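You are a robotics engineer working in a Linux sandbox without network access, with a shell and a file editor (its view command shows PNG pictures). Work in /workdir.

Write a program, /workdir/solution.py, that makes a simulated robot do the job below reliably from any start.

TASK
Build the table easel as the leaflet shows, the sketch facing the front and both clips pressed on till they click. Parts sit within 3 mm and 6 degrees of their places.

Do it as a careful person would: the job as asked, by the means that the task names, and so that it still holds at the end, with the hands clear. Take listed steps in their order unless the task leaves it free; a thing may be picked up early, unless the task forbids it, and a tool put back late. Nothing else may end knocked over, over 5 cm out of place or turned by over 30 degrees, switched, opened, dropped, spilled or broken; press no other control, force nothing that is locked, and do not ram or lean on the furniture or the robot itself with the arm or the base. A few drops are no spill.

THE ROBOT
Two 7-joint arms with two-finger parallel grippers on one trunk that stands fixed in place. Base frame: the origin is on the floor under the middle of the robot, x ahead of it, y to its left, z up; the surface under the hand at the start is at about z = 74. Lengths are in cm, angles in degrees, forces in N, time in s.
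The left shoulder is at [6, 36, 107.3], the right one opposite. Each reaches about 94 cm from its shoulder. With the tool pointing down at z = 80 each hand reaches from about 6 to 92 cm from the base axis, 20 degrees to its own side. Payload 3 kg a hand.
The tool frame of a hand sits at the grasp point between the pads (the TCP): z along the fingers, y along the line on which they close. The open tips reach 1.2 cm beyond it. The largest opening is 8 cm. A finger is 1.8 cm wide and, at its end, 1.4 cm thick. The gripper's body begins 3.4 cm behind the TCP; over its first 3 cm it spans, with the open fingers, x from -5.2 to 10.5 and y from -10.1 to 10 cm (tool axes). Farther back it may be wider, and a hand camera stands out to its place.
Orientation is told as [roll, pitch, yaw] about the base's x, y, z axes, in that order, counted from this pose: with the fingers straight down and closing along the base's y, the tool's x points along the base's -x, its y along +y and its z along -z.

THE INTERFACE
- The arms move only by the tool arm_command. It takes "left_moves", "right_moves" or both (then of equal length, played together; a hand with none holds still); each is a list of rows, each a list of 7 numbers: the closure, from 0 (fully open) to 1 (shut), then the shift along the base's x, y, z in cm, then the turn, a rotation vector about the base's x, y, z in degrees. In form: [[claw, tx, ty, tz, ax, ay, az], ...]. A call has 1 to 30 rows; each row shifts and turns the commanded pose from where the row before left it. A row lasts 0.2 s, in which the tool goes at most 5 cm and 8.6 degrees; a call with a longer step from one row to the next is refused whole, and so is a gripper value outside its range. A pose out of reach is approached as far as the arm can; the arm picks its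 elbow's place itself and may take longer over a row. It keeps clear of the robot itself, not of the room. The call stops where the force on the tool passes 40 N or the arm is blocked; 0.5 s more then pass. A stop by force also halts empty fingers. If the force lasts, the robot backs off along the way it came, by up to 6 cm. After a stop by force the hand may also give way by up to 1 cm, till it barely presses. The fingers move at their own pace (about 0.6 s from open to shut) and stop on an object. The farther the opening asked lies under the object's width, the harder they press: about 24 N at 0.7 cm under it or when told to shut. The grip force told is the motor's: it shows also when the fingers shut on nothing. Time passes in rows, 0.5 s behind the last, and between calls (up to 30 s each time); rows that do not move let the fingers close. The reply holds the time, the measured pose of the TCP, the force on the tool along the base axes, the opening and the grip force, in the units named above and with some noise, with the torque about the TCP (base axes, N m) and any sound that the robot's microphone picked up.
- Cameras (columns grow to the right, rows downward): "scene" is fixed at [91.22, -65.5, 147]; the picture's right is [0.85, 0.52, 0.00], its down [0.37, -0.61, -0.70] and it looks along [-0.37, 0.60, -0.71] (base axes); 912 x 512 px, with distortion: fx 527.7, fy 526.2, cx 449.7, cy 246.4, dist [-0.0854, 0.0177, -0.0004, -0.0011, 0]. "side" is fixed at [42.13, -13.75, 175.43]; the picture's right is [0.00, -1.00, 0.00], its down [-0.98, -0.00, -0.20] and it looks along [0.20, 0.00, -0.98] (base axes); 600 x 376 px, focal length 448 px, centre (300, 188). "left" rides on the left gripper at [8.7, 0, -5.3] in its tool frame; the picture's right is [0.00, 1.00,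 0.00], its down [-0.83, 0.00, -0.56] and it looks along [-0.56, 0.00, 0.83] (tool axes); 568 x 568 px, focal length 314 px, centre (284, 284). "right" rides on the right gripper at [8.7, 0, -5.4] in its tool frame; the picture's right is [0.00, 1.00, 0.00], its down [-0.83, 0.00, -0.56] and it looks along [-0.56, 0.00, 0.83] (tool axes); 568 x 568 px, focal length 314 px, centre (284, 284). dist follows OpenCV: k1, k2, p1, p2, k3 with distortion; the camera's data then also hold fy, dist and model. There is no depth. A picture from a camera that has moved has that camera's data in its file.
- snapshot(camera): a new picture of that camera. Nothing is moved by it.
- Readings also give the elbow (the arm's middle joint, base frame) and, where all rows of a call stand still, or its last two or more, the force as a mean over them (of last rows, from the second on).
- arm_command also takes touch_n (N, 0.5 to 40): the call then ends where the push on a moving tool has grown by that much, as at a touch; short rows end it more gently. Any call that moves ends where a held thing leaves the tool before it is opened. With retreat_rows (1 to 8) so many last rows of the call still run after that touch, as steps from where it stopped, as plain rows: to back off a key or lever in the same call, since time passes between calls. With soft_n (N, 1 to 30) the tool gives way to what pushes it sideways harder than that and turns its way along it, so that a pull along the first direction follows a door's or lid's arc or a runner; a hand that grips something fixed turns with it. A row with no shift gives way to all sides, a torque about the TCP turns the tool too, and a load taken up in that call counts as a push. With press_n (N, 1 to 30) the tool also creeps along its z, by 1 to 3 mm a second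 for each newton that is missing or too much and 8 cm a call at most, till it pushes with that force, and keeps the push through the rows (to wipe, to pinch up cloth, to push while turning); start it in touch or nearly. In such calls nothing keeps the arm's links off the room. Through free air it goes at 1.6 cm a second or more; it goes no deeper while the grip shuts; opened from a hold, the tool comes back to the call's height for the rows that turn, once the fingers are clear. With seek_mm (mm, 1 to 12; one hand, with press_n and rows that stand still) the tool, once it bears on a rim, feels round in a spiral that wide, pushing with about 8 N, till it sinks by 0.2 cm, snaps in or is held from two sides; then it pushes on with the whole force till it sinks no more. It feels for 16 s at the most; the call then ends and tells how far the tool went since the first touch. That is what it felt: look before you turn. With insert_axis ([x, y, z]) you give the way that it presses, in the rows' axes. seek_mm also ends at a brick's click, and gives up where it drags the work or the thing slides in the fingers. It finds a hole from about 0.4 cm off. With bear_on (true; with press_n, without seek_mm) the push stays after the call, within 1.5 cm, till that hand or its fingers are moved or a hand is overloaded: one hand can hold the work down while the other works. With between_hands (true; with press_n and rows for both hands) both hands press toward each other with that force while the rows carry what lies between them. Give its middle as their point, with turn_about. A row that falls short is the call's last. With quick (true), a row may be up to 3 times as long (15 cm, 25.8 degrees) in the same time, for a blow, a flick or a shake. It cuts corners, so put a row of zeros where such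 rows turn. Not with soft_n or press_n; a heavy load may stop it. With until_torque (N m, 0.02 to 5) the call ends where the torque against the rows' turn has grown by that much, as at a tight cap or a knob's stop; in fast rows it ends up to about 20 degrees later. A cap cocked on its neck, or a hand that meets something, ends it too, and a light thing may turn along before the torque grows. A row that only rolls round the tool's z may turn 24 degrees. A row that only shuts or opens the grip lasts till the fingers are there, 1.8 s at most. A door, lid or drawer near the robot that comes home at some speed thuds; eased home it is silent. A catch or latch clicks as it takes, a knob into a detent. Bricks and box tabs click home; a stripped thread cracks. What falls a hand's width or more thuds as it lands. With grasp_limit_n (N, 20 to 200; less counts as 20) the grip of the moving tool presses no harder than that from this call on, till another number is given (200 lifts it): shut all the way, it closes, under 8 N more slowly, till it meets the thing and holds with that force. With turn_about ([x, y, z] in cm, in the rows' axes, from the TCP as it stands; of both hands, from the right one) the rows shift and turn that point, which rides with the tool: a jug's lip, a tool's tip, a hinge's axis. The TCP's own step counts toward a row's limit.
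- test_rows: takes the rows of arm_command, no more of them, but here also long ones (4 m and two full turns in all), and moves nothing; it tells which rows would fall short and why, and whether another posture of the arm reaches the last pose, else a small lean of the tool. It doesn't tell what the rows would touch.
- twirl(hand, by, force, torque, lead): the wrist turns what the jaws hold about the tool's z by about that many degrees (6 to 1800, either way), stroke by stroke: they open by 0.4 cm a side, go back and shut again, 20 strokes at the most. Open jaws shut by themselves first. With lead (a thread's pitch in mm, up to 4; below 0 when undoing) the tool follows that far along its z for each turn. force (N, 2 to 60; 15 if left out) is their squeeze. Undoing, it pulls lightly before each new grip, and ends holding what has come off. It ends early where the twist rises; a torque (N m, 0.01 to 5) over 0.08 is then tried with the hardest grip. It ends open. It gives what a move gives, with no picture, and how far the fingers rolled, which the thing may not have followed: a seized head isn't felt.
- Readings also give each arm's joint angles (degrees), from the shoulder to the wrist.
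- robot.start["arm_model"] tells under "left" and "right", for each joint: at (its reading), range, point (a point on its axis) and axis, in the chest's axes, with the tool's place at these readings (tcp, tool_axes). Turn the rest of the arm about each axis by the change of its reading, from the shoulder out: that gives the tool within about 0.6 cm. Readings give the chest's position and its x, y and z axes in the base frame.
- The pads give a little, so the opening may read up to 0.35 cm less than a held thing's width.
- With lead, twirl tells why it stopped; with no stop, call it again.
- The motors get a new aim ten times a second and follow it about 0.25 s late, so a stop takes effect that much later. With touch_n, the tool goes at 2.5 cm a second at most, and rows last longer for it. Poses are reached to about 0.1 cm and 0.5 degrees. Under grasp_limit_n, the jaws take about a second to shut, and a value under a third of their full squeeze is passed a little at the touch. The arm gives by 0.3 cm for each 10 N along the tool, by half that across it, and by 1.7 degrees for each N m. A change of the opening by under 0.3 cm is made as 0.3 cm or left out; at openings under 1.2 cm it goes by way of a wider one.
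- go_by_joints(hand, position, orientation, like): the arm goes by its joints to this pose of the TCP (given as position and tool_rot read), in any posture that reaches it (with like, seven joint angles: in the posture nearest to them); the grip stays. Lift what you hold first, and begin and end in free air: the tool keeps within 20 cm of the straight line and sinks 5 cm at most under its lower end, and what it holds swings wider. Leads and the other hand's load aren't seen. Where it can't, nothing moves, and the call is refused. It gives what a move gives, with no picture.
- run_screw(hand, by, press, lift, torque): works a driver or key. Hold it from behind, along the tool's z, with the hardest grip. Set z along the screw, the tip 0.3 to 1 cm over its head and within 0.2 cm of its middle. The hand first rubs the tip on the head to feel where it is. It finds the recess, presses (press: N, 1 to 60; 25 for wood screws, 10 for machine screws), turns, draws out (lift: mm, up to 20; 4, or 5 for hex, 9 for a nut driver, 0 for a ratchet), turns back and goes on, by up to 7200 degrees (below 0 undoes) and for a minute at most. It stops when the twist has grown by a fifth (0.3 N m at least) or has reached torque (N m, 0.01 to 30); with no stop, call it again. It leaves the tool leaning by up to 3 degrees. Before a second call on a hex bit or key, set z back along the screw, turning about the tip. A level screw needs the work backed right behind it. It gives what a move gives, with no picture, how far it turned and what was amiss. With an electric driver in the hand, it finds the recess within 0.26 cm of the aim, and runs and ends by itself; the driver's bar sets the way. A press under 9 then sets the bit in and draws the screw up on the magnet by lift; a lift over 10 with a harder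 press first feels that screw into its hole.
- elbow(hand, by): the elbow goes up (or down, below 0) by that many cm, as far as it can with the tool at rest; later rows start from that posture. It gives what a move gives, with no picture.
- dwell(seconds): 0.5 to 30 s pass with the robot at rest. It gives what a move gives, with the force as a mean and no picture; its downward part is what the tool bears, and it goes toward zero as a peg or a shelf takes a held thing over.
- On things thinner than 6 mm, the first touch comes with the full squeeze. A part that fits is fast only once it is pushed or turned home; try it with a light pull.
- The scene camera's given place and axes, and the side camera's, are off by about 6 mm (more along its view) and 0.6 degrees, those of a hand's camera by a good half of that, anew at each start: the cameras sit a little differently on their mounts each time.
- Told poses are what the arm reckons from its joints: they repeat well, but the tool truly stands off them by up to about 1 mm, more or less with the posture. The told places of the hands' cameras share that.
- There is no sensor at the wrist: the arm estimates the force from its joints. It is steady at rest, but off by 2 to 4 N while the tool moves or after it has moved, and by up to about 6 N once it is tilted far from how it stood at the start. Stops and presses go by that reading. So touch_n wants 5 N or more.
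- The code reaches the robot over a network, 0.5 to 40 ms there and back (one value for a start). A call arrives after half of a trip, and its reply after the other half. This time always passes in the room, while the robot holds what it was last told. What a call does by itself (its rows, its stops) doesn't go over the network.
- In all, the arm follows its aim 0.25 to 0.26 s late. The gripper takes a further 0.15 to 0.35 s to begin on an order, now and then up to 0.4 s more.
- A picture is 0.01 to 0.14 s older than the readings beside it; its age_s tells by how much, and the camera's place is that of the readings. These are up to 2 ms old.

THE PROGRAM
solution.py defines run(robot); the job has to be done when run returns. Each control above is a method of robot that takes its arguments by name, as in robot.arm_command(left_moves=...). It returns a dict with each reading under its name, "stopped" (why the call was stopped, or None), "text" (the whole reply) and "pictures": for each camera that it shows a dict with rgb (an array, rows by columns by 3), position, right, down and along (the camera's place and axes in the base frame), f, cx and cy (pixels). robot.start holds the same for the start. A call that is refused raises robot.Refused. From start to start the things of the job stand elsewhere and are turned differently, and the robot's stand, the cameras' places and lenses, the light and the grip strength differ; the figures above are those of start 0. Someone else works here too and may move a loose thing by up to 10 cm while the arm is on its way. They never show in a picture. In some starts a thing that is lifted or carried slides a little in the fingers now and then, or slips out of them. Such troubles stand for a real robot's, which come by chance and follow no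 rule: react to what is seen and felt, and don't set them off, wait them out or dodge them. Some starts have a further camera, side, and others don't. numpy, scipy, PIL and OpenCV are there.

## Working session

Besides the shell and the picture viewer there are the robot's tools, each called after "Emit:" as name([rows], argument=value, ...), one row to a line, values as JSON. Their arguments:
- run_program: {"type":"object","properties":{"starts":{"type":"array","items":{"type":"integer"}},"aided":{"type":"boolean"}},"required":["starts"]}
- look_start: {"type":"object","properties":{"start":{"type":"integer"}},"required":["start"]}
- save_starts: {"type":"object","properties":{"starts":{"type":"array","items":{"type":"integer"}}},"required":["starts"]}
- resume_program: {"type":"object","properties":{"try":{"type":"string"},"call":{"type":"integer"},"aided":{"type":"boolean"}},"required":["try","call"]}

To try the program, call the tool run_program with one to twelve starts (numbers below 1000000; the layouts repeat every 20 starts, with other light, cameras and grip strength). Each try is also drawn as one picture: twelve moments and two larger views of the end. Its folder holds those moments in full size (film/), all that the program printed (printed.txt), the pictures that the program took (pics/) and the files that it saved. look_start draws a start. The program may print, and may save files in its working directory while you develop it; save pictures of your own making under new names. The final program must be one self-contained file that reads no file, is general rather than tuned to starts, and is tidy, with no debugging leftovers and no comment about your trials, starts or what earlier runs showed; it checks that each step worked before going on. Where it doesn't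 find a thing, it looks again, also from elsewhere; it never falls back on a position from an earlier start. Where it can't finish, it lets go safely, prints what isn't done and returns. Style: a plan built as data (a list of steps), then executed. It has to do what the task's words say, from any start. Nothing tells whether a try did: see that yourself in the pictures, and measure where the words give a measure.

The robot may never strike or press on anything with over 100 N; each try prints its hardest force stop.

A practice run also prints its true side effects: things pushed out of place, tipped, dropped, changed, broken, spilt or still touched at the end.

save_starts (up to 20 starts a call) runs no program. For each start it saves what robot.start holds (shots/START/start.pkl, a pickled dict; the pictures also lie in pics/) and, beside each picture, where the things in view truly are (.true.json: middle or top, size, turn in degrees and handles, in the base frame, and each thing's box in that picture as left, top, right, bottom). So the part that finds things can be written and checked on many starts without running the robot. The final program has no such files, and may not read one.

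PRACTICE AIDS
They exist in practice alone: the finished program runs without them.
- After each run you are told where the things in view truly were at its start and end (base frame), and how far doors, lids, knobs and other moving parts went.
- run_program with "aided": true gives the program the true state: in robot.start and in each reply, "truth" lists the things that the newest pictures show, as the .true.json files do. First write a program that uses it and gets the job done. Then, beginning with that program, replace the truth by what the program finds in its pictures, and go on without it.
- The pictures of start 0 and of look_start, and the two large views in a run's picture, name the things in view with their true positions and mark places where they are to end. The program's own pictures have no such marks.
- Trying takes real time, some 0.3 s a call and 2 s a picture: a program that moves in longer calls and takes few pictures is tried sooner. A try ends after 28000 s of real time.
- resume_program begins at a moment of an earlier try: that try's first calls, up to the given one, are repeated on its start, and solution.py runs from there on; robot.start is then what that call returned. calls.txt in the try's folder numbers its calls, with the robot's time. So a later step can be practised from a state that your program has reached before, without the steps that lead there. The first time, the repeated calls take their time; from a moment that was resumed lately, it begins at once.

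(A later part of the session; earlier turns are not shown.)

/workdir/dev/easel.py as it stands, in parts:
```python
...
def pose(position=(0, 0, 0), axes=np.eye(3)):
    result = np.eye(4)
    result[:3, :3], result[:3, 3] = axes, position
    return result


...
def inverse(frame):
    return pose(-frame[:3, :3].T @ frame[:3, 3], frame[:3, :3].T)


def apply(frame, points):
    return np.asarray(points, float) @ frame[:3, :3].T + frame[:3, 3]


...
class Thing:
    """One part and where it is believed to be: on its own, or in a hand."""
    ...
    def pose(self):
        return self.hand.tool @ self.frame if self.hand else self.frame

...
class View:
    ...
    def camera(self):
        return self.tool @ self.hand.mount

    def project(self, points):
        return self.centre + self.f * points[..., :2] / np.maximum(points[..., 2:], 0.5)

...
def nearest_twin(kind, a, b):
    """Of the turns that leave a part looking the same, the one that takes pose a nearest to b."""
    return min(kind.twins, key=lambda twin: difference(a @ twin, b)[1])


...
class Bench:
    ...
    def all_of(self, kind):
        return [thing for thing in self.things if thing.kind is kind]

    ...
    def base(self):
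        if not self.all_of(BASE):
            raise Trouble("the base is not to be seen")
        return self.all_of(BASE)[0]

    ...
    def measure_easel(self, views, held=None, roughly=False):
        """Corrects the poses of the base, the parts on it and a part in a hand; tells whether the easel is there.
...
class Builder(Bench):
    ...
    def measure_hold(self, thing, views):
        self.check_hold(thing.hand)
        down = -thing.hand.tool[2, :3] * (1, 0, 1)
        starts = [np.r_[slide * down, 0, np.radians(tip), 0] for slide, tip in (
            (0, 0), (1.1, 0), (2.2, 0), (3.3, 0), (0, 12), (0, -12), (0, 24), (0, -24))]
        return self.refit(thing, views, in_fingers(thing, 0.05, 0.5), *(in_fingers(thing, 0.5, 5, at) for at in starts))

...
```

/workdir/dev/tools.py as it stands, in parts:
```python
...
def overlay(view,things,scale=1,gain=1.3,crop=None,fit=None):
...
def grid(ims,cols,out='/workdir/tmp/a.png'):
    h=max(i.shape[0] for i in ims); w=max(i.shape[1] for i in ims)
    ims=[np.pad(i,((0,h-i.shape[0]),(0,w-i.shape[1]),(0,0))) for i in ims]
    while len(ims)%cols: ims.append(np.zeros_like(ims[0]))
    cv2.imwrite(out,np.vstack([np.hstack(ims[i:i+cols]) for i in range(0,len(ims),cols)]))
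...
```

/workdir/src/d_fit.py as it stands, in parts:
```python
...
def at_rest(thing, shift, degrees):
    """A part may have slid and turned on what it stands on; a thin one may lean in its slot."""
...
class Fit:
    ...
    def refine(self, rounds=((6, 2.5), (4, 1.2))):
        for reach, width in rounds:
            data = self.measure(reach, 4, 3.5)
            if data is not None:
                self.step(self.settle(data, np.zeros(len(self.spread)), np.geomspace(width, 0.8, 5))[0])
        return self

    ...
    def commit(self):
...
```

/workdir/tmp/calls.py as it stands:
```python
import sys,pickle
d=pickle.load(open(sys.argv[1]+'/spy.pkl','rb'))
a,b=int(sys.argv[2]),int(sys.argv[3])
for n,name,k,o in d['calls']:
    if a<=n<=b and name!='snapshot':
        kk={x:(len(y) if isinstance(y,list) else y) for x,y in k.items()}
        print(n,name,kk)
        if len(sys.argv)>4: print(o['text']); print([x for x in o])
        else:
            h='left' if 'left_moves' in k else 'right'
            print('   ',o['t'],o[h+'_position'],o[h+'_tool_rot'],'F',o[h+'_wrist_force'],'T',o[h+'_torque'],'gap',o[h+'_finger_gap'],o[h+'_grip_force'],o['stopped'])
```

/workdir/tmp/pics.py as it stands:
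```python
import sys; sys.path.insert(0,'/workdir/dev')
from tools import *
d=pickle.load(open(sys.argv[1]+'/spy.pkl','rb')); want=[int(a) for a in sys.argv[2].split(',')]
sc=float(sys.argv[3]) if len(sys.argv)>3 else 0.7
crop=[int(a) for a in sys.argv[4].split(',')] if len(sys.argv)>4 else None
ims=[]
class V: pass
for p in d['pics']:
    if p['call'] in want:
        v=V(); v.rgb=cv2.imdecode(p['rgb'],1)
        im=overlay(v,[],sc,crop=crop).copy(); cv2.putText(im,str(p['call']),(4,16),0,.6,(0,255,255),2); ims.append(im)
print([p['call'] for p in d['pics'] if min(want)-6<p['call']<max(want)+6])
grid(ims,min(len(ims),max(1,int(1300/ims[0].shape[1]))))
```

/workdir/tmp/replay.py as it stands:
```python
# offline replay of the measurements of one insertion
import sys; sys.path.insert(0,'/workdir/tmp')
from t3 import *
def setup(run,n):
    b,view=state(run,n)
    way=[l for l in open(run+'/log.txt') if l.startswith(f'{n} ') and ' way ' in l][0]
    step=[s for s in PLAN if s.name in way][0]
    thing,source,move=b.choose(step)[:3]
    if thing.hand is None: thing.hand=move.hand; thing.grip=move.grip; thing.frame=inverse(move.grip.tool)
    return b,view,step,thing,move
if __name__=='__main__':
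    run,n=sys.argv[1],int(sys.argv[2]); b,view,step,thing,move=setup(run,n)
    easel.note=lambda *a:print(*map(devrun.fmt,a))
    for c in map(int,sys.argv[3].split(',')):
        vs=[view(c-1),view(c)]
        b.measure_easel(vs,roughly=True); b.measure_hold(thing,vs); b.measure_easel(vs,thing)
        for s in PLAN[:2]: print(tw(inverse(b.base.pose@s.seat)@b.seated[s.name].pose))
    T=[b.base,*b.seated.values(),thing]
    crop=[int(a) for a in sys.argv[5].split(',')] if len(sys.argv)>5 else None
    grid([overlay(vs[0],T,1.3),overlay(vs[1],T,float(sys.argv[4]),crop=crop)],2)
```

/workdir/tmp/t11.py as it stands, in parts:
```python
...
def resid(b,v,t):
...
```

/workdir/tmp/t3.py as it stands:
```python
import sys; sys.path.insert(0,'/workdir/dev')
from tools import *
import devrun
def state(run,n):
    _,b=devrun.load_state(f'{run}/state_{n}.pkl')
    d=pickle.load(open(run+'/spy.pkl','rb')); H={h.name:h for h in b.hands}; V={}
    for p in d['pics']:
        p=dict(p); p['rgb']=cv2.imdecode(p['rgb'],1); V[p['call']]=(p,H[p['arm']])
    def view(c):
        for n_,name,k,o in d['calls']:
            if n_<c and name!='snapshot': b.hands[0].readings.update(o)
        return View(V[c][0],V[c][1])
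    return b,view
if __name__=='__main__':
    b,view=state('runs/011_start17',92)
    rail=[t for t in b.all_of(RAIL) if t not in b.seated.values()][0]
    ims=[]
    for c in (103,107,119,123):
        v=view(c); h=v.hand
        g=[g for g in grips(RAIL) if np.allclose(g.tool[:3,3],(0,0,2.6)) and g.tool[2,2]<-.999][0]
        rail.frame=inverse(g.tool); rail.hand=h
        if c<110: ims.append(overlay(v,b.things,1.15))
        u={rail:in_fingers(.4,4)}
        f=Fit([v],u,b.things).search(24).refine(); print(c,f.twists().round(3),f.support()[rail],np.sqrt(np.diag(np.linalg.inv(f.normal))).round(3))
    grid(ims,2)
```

```bash
cd /workdir; ls runs/026_start2 runs/026_start2/film runs/026_start2/pics | head -60; head -c 600 runs/026_start2/printed.txt; tail -3 runs/026_start2/calls.txt | cut -c1-200; du -sh runs; df -h /workdir | tail -1
```

```text
runs/026_start2:
calls.txt
film
film.png
log.txt
pics
printed.txt
solution.py
spy.pkl
state_223.pkl
state_273.pkl

runs/026_start2/film:
00_0s.png
01_45s.png
02_71s.png
03_101s.png
04_130s.png
05_169s.png
06_202s.png
07_256s.png
08_317s.png
09_397s.png
10_490s.png
11_593s.png

runs/026_start2/pics:
255_right.json
255_right.png
258_left.json
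258_left.png
261_left.json
261_left.png
268_left.json
268_left.png
271_left.json
271_left.png
272_right.json
272_right.png
275_left.json
275_left.png
276_right.json
276_right.png
282_left.json
282_left.png
283_right.json
283_right.png
288_left.json
288_left.png
289_right.json
289_right.png
302_right.json
302_right.png
304_right.json
304_right.png
306_right.json
306_right.png
309_right.json
309_right.png
312_left.json
410 587.2 s arm_command
411 587.2 s snapshot
412 592.6 s arm_command
1.8G	runs
/dev/vda        252G  3.4G   78G   5% /
```

```bash
cd /workdir; python3 - <<'E'
import pickle
d=pickle.load(open('runs/026_start2/spy.pkl','rb')); print([(p['call'],p['arm']) for p in d['pics'] if p['call']>385])
E
python3 tmp/pics.py runs/026_start2 239,392,394,396,398,403,407,411 0.57
```

```text
[(392, 'right'), (394, 'right'), (396, 'right'), (398, 'right'), (401, 'right'), (404, 'right'), (406, 'right'), (408, 'right'), (411, 'right')]
[235, 238, 239, 242, 243, 248, 249, 254, 255, 267, 269, 271, 273, 276, 279, 280, 283, 284, 289, 290, 295, 296, 302, 303, 309, 310, 316, 317, 323, 324, 330, 331, 337, 338, 344, 345, 351, 352, 358, 359, 365, 366, 372, 373, 379, 380, 392, 394, 396, 398, 401, 404, 406, 408, 411]
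```

View /workdir/tmp/a.png

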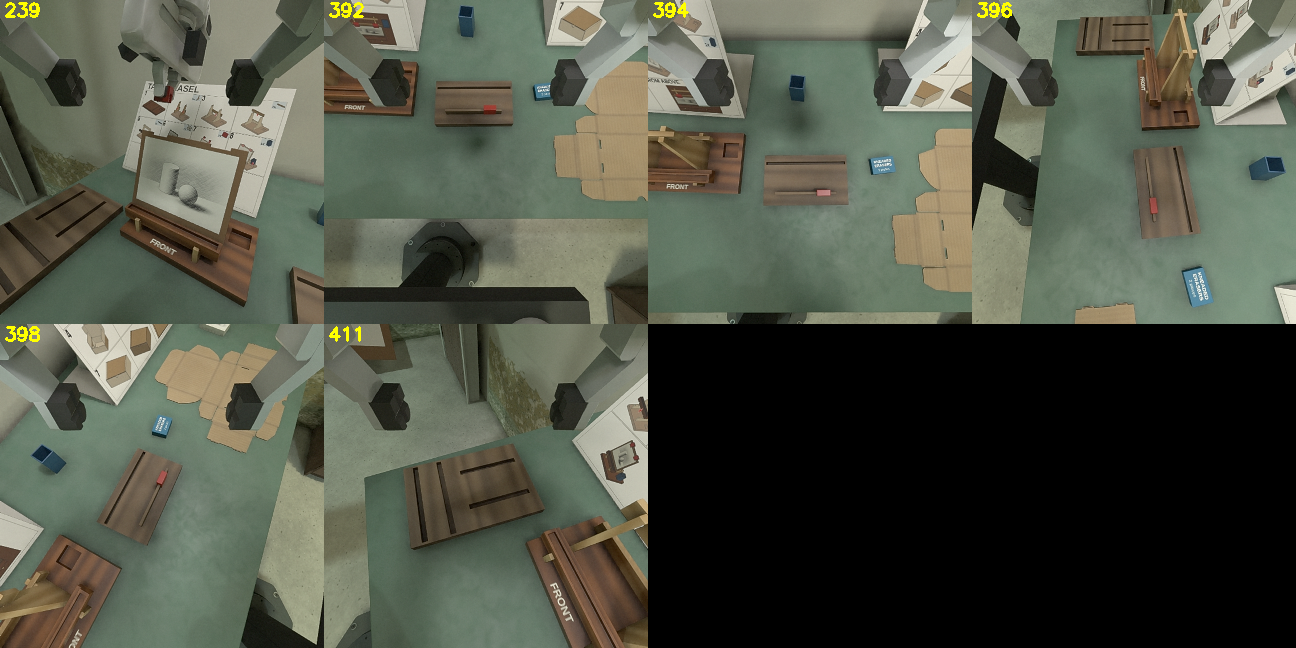

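```bash
cd /workdir; cat > tmp/t13.py <<'E'
import sys; sys.path.insert(0,'/workdir/tmp')
from replay import *
b,view,step,thing,move=setup('runs/026_start2',223)
ims=[]
for c in (239,280):
    vs=[view(c-1),view(c)]; b.measure_easel(vs,roughly=True); b.measure_hold(thing,vs); b.measure_easel(vs,thing)
    for s in PLAN[:6]: print(s.name,tw(inverse(b.base.pose@s.seat)@b.seated[s.name].pose@nearest_twin(s.kind,b.seated[s.name].pose,b.base.pose@s.seat)))
    v=vs[1]
    for x in (-9,9):
        p=v.project(apply(inverse(v.camera())@b.seated['board'].pose,(x,0,0.3))).astype(int); r=28
        ims+=[overlay(v,T,6,crop=(p[0]-r,p[1]-r,p[0]+r,p[1]+r),gain=1.8) for T in ([],b.things)]
grid(ims,4)
E
python3 tmp/t13.py
```

```text
left side [-0.011  0.031  0.007 -0.029  0.361 -0.007]
right side [ 0.004  0.005 -0.005  0.108 -0.073  0.028]
low rail [-0.013  0.028  0.006 -0.056 -0.091 -0.177]
top rail [ 0.044  0.047 -0.003  0.1    0.009 -0.21 ]
ledge [-0.032  0.011  0.028  0.084  0.08  -0.31 ]
board [ 0.029 -0.07  -0.032 -0.216  0.141 -0.275]
left side [-0.034  0.04   0.018  0.02   0.131 -0.076]
right side [ 0.002  0.004  0.004 -0.02  -0.288 -0.004]
low rail [-0.029  0.058  0.004 -0.014 -0.046 -0.237]
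top rail [ 0.038  0.064 -0.003  0.129  0.045 -0.174]
ledge [-0.067 -0.032  0.008  0.376  0.041 -0.211]
board [-0.143 -0.021 -0.06  -0.8    0.222  0.868]
```

View /workdir/tmp/a.png

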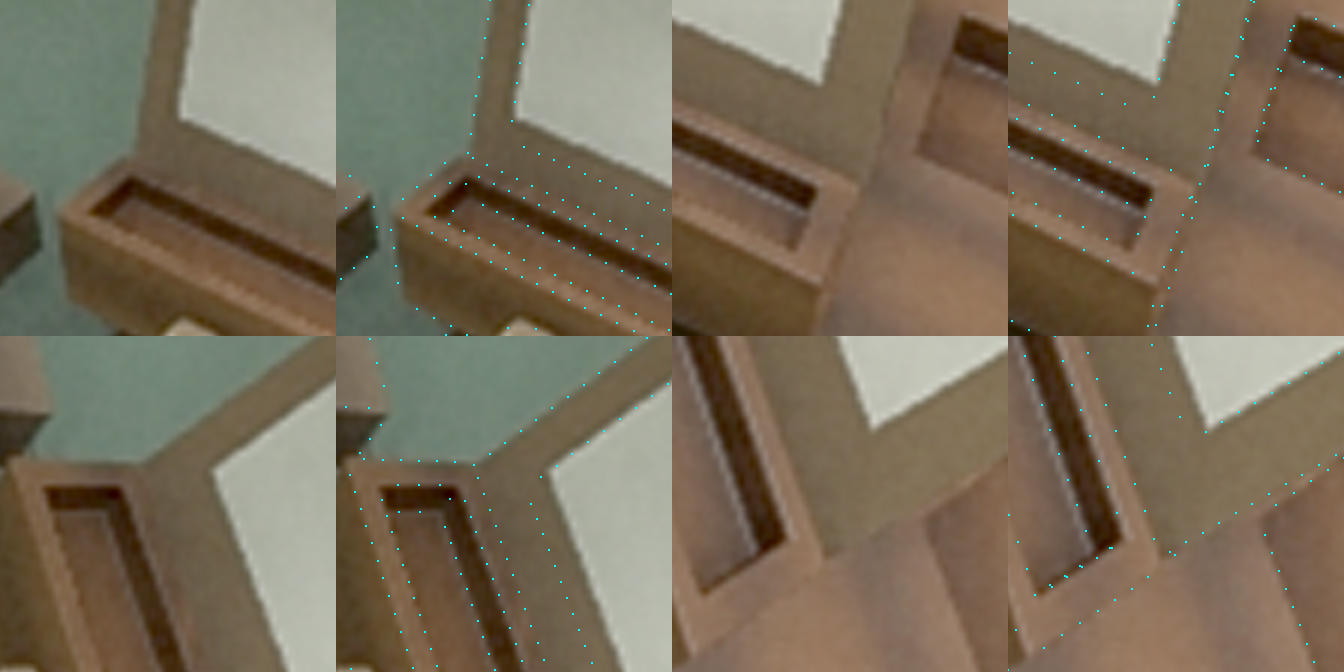

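```bash
cd /workdir; cat > tmp/t13.py <<'E'
import sys; sys.path.insert(0,'/workdir/tmp')
from replay import *
from t11 import resid
b,view,step,thing,move=setup('runs/026_start2',223)
BOARD.edges[-4:,:,2][BOARD.edges[-4:,:,2]<2]=1.5
for c in (239,280):
    vs=[view(c-1),view(c)]; b.measure_easel(vs,roughly=True); b.measure_hold(thing,vs); b.measure_easel(vs,thing)
    resid(b,vs[1],b.seated['board']); print()
E
python3 tmp/t13.py
```

```text
   [[-9.5, -0.3, 0.0], [-9.5, -0.3, 15.5]] 43 cm 0.001 sil
   [[-9.5, -0.3, 15.5], [-7.1, -0.3, 15.5]] 5 cm 0.007 sil
   [[-3.9, -0.3, 15.5], [3.9, -0.3, 15.5]] 25 cm 0.014 sil
   [[7.1, -0.3, 15.5], [9.5, -0.3, 15.5]] 10 cm 0.025 sil
   [[-9.5, 0.3, 15.5], [-7.1, 0.3, 15.5]] 5 cm -0.038 sil
   [[-3.9, 0.3, 15.5], [3.9, 0.3, 15.5]] 25 cm -0.033 sil
   [[7.1, 0.3, 15.5], [9.5, 0.3, 15.5]] 9 cm -0.019 sil
   [[-7.1, -0.3, 15.0], [-3.9, -0.3, 15.0]] 8 cm 0.025 sil
   [[3.9, -0.3, 15.0], [7.1, -0.3, 15.0]] 12 cm 0.029 sil
   [[-7.1, 0.3, 15.0], [-3.9, 0.3, 15.0]] 8 cm -0.028 sil
   [[3.9, 0.3, 15.0], [7.1, 0.3, 15.0]] 12 cm -0.021 sil
   [[9.5, -0.3, 0.0], [9.5, -0.3, 15.5]] 52 cm 0.029 sil
   [[9.5, 0.3, 0.0], [9.5, 0.3, 15.5]] 52 cm -0.013 sil
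   [[-8.55, -0.33, 14.45], [8.55, -0.33, 14.45]] 2 cm 0.029 

   [[-9.5, -0.3, 0.0], [-9.5, -0.3, 15.5]] 52 cm -0.004 sil
   [[-9.5, -0.3, 15.5], [-7.1, -0.3, 15.5]] 7 cm 0.012 sil
   [[-3.9, -0.3, 15.5], [3.9, -0.3, 15.5]] 31 cm 0.019 sil
   [[7.1, -0.3, 15.5], [9.5, -0.3, 15.5]] 12 cm 0.022 sil
   [[-9.5, 0.3, 15.5], [-7.1, 0.3, 15.5]] 7 cm -0.031 sil
   [[-3.9, 0.3, 15.5], [3.9, 0.3, 15.5]] 31 cm -0.018 sil
   [[7.1, 0.3, 15.5], [9.5, 0.3, 15.5]] 12 cm -0.015 sil
   [[-7.1, -0.3, 15.0], [-3.9, -0.3, 15.0]] 9 cm 0.029 sil
   [[3.9, -0.3, 15.0], [7.1, -0.3, 15.0]] 15 cm 0.034 sil
   [[-7.1, 0.3, 15.0], [-3.9, 0.3, 15.0]] 9 cm -0.019 sil
   [[3.9, 0.3, 15.0], [7.1, 0.3, 15.0]] 14 cm -0.013 sil
   [[7.1, -0.3, 15.0], [7.1, -0.3, 15.5]] 2 cm 0.023 sil
   [[9.5, -0.3, 0.0], [9.5, -0.3, 15.5]] 54 cm 0.011 sil
```

```bash
cd /workdir; sed -i 's/st>0.3/st>0.15/' tmp/t11.py; cat >> tmp/t13.py <<'E'
for run,n,c in (('runs/021_start5',588,None),('runs/021_start2',247,None)):
    b,view=state(run,n); d=pickle.load(open(run+'/spy.pkl','rb'))
    for p in d['pics']:
        if p['call']<21:
            v=view(p['call']); bo=Thing(BOARD,b.all_of(HOLDER)[0].pose@STORED[HOLDER][0][1])
            T=[b.all_of(HOLDER)[0],bo]
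            f=Fit([v],{bo:at_rest(bo,.3,1)},T).refine().commit()
            class B: things=T
            try: print(p['call']); resid(B,v,bo)
            except Exception: pass
E
python3 tmp/t13.py | grep -E "0.33|^[0-9]|^$"
```

```text
   [[-8.55, -0.33, 1.5], [-8.55, -0.33, 14.45]] 36 cm 0.006 
   [[-8.55, -0.33, 14.45], [8.55, -0.33, 14.45]] 56 cm 0.022 
   [[8.55, -0.33, 14.45], [8.55, -0.33, 1.5]] 46 cm 0.028 
   [[8.55, -0.33, 1.5], [-8.55, -0.33, 1.5]] 52 cm 0.056 

   [[-8.55, -0.33, 1.5], [-8.55, -0.33, 14.45]] 45 cm 0.003 
   [[-8.55, -0.33, 14.45], [8.55, -0.33, 14.45]] 60 cm 0.024 
   [[8.55, -0.33, 14.45], [8.55, -0.33, 1.5]] 58 cm 0.024 
   [[8.55, -0.33, 1.5], [-8.55, -0.33, 1.5]] 60 cm -0.019 

1
2
   [[-8.55, -0.33, 1.5], [-8.55, -0.33, 14.45]] 14 cm 0.242 
7
8
   [[-8.55, -0.33, 14.45], [8.55, -0.33, 14.45]] 4 cm -0.040 
   [[8.55, -0.33, 14.45], [8.55, -0.33, 1.5]] 7 cm 0.019 
   [[8.55, -0.33, 1.5], [-8.55, -0.33, 1.5]] 40 cm -0.004 sil
11
12
15
   [[8.55, -0.33, 1.5], [-8.55, -0.33, 1.5]] 2 cm 0.566 
16
19
20
   [[-8.55, -0.33, 14.45], [8.55, -0.33, 14.45]] 54 cm -0.012 sil
1
2
7
   [[-8.55, -0.33, 1.5], [-8.55, -0.33, 14.45]] 5 cm -0.020 
   [[8.55, -0.33, 1.5], [-8.55, -0.33, 1.5]] 2 cm 0.231 
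8
   [[-8.55, -0.33, 1.5], [-8.55, -0.33, 14.45]] 24 cm 0.003 
   [[-8.55, -0.33, 14.45], [8.55, -0.33, 14.45]] 52 cm -0.009 
   [[8.55, -0.33, 14.45], [8.55, -0.33, 1.5]] 23 cm 0.007 
   [[8.55, -0.33, 1.5], [-8.55, -0.33, 1.5]] 6 cm 0.022 
11
12
   [[-8.55, -0.33, 1.5], [-8.55, -0.33, 14.45]] 11 cm -0.010 
   [[8.55, -0.33, 14.45], [8.55, -0.33, 1.5]] 10 cm -0.014 
   [[8.55, -0.33, 1.5], [-8.55, -0.33, 1.5]] 41 cm -0.035 sil
15
   [[8.55, -0.33, 1.5], [-8.55, -0.33, 1.5]] 10 cm -0.031 sil
16
   [[-8.55, -0.33, 1.5], [-8.55, -0.33, 14.45]] 17 cm -0.012 
   [[-8.55, -0.33, 14.45], [8.55, -0.33, 14.45]] 48 cm -0.010 
   [[8.55, -0.33, 14.45], [8.55, -0.33, 1.5]] 15 cm 0.013 
19
20
   [[-8.55, -0.33, 1.5], [-8.55, -0.33, 14.45]] 16 cm 0.016 
   [[-8.55, -0.33, 14.45], [8.55, -0.33, 14.45]] 59 cm -0.009 
   [[8.55, -0.33, 14.45], [8.55, -0.33, 1.5]] 21 cm -0.012 
```

```bash
cd /workdir; for f in runs/0[012]*/log.txt; do awk -v f=$f '/====/{s=$0} /TROUBLE.*(left the tool|slipped)|Trouble.*(left the tool|slipped)/{print f, s, "|", substr($0,1,90)}' $f; done; grep -h "refit" runs/02[01]*/log.txt | awk '{gsub(/[\[\]]/,""); if ($7*$7+$9*$9>0.3) print}' | head -30
```

```text
runs/014_start17/log.txt 119 150s ==== ledge | easel.Trouble: the left hand did not arrive (stopped in row 1 (left hand): the held thing 
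runs/019_start17/log.txt 70 102s ==== low rail | easel.Trouble: the left hand did not arrive (stopped in row 1 (left hand): the held thing 
runs/019_start2/log.txt 92 141s ==== top rail |     raise Trouble("the part slipped out")
runs/019_start2/log.txt 92 141s ==== top rail | easel.Trouble: the part slipped out
runs/021_start17/log.txt 46 77s ==== right side | easel.Trouble: stopped in row 4 (left hand): the held thing left the tool; the commanded p
171 237s refit ledge 0.71 0.72 390 -0.11 0 -0.01 -0.24 -0.86 0.31
176 244s refit ledge 0.73 0.78 208 0 0.01 0 -0.3 0.45 -0.22
181 248s refit ledge 0.76 0.76 212 0 0 0 -0.23 0.24 -0.13
185 252s refit ledge 0.89 0.95 196 0.11 0.11 -0.29 3.18 -0.24 -0.03
35 67s refit side 0.84 0.85 450 -0.03 0 -0.09 -0.05 -0.1 0.09
40 73s refit side 0.93 0.94 219 0 0 -0.01 0 0 -0.02
46 80s refit side 0.95 0.94 144 0.02 0 -0.13 0.4 0.1 -0.03
59 96s refit side 0.84 0.83 452 -0.02 0 -0.04 -0.05 -0.19 0.06
64 102s refit side 0.93 0.93 220 0 0 0 -0.01 -0.05 0.04
70 108s refit side 0.96 0.96 137 0.09 0.03 -0.04 0.25 0.28 -0.07
83 126s refit rail 0.75 0.76 236 -0.06 0 0.03 -0.22 0.01 0.05
88 137s refit rail 0.89 0.89 117 0 0 0 0 -0.19 0.05
92 141s refit rail 0.97 0.97 136 -0.02 0 0.15 0.41 -0.56 -0.29
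105 160s refit rail 0.88 0.88 218 -0.03 0 -0.02 -0.11 0.24 0.02
110 166s refit rail 0.75 0.76 110 0 -0.01 0 0 0.02 0.02
115 172s refit rail 0.8 0.87 110 0 0 0 0.08 -0.72 0.01
119 176s refit rail 0.91 0.9 144 0.04 0.03 0.02 -0.02 0.24 0.16
35 66s refit side 0.94 0.93 434 0.03 -0.1 0 -0.08 -0.27 -0.07
40 72s refit side 0.94 0.94 214 0 -0.01 0 0.35 0.05 0.17
46 79s refit side 0.98 0.98 121 0.03 -0.09 0.03 0.09 0.03 0.21
60 102s refit side 0.94 0.94 436 -0.09 0 0.03 -0.01 0.16 0.14
65 108s refit side 0.94 0.94 214 0 0 0 -0.08 -0.02 0.01
71 115s refit side 1 1 135 0.04 -0.02 0 -0.05 -0.03 0.08
85 139s refit rail 0.82 0.84 230 0.05 -0.11 -0.11 -0.39 -0.05 0.08
90 147s refit rail 0.82 0.94 115 0 -0.01 -0.01 -0.1 0.88 0.07
95 150s refit rail 0.92 0.93 119 0 0 -0.01 -0.05 0.03 0
100 154s refit rail 0.97 0.97 119 0 0 -0.01 -0.02 0.37 0.04
106 163s refit rail 0.85 0.84 240 0.01 0 -0.06 0.01 -0.02 -0.02
111 171s refit rail 0.93 0.93 120 0 0 0 0.03 0.03 0.03
116 176s refit rail 0.58 0.96 120 -0.02 0 -0.01 0.13 -3.68 -0.12
```

```bash
cd /workdir; sed -n '/^46 /,$p' runs/021_start17/log.txt | grep -v "seeking\|File\|^ " | head -20 | cut -c1-200; python3 tmp/calls.py runs/021_start17 53 58
```

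```text
46 77s measure (base (0.98 451))
46 77s refit side 0.92 0.9 126 [-0.02 -0.03 -0.05] [0.42 0.04 0.1]
46 77s released [0 0.02 0.04 0.12 0.12 0.06]
46 77s ==== right side
46 77s way right side left [0 0.7 12.3] 0.9 0.29 [63.3 -3.32 74.83] None
48 79s relocate side 0.9 (0.94 139) [0.06 -0.02 0.02] [0.06 -0.12 0.05]
51 82s relocate side 0.93 (0.96 217) [0.01 0 0.04] [0.02 -0.03 0.13]
53 84s gripped 0.88 23.3 [-0.5 1.1 1.4]
59 92s refit side 0.72 0.71 462 [-0.08 -0.02 0] [-0.1 0.04 -0.34]
59 92s measure (base (0.82 713)) (side (0.89 337))
60 94s heard (stops so far: 1, the hardest at 40 N) (stopped text t stops so far stopped in row 4 (left hand) pictures)
60 94s TROUBLE stopped in row 4 (left hand): the force on the tool passed its limit at 40 N (the readings are from after the stop); the commanded pose is now the measured one
61 94s heard (stops so far: 1, the hardest at 40 N) (stopped text t stops so far pictures)
62 95s heard (stops so far: 1, the hardest at 40 N) (stopped text t stops so far pictures)
63 97s heard (stops so far: 1, the hardest at 40 N) (stopped text t stops so far stopped in row 4 (left hand) pictures)
63 97s Traceback (most recent call last):
easel.Trouble: stopped in row 4 (left hand): the force on the tool passed its limit at 40 N (the readings are from after the stop); the commanded pose is now the measured one

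During handling of the above exception, another exception occurred:

53 arm_command {'left_moves': 1}
    84.5 [69.85, 21.11, 86.96] [0.4, 0.2, -178.7] F [-0.5, 1.1, 1.4] T [-0.09, -0.16, 0.08] gap 0.88 23.3 None
54 arm_command {'left_moves': 4}
    85.8 [69.89, 21.14, 88.81] [0.4, 0.1, -178.7] F [0.0, 0.6, -1.5] T [-0.11, 0.0, -0.05] gap 0.88 23.3 None
55 arm_command {'left_moves': 1}
    86.5 [69.82, 21.15, 90.29] [0.5, 0.1, -178.7] F [1.0, 1.3, -0.8] T [-0.22, 0.04, 0.02] gap 0.88 22.9 None
56 arm_command {'left_moves': 18}
    90.7 [64.13, -5.22, 94.14] [0.6, -0.1, -176.7] F [0.1, 0.8, 0.6] T [-0.12, 0.03, 0.05] gap 0.87 22.9 None
58 arm_command {'left_moves': 3}
    91.8 [64.03, -3.25, 90.53] [1.0, 0.0, -176.7] F [1.3, -1.2, 4.2] T [-0.15, 0.1, 0.01] gap 0.87 22.5 None
```

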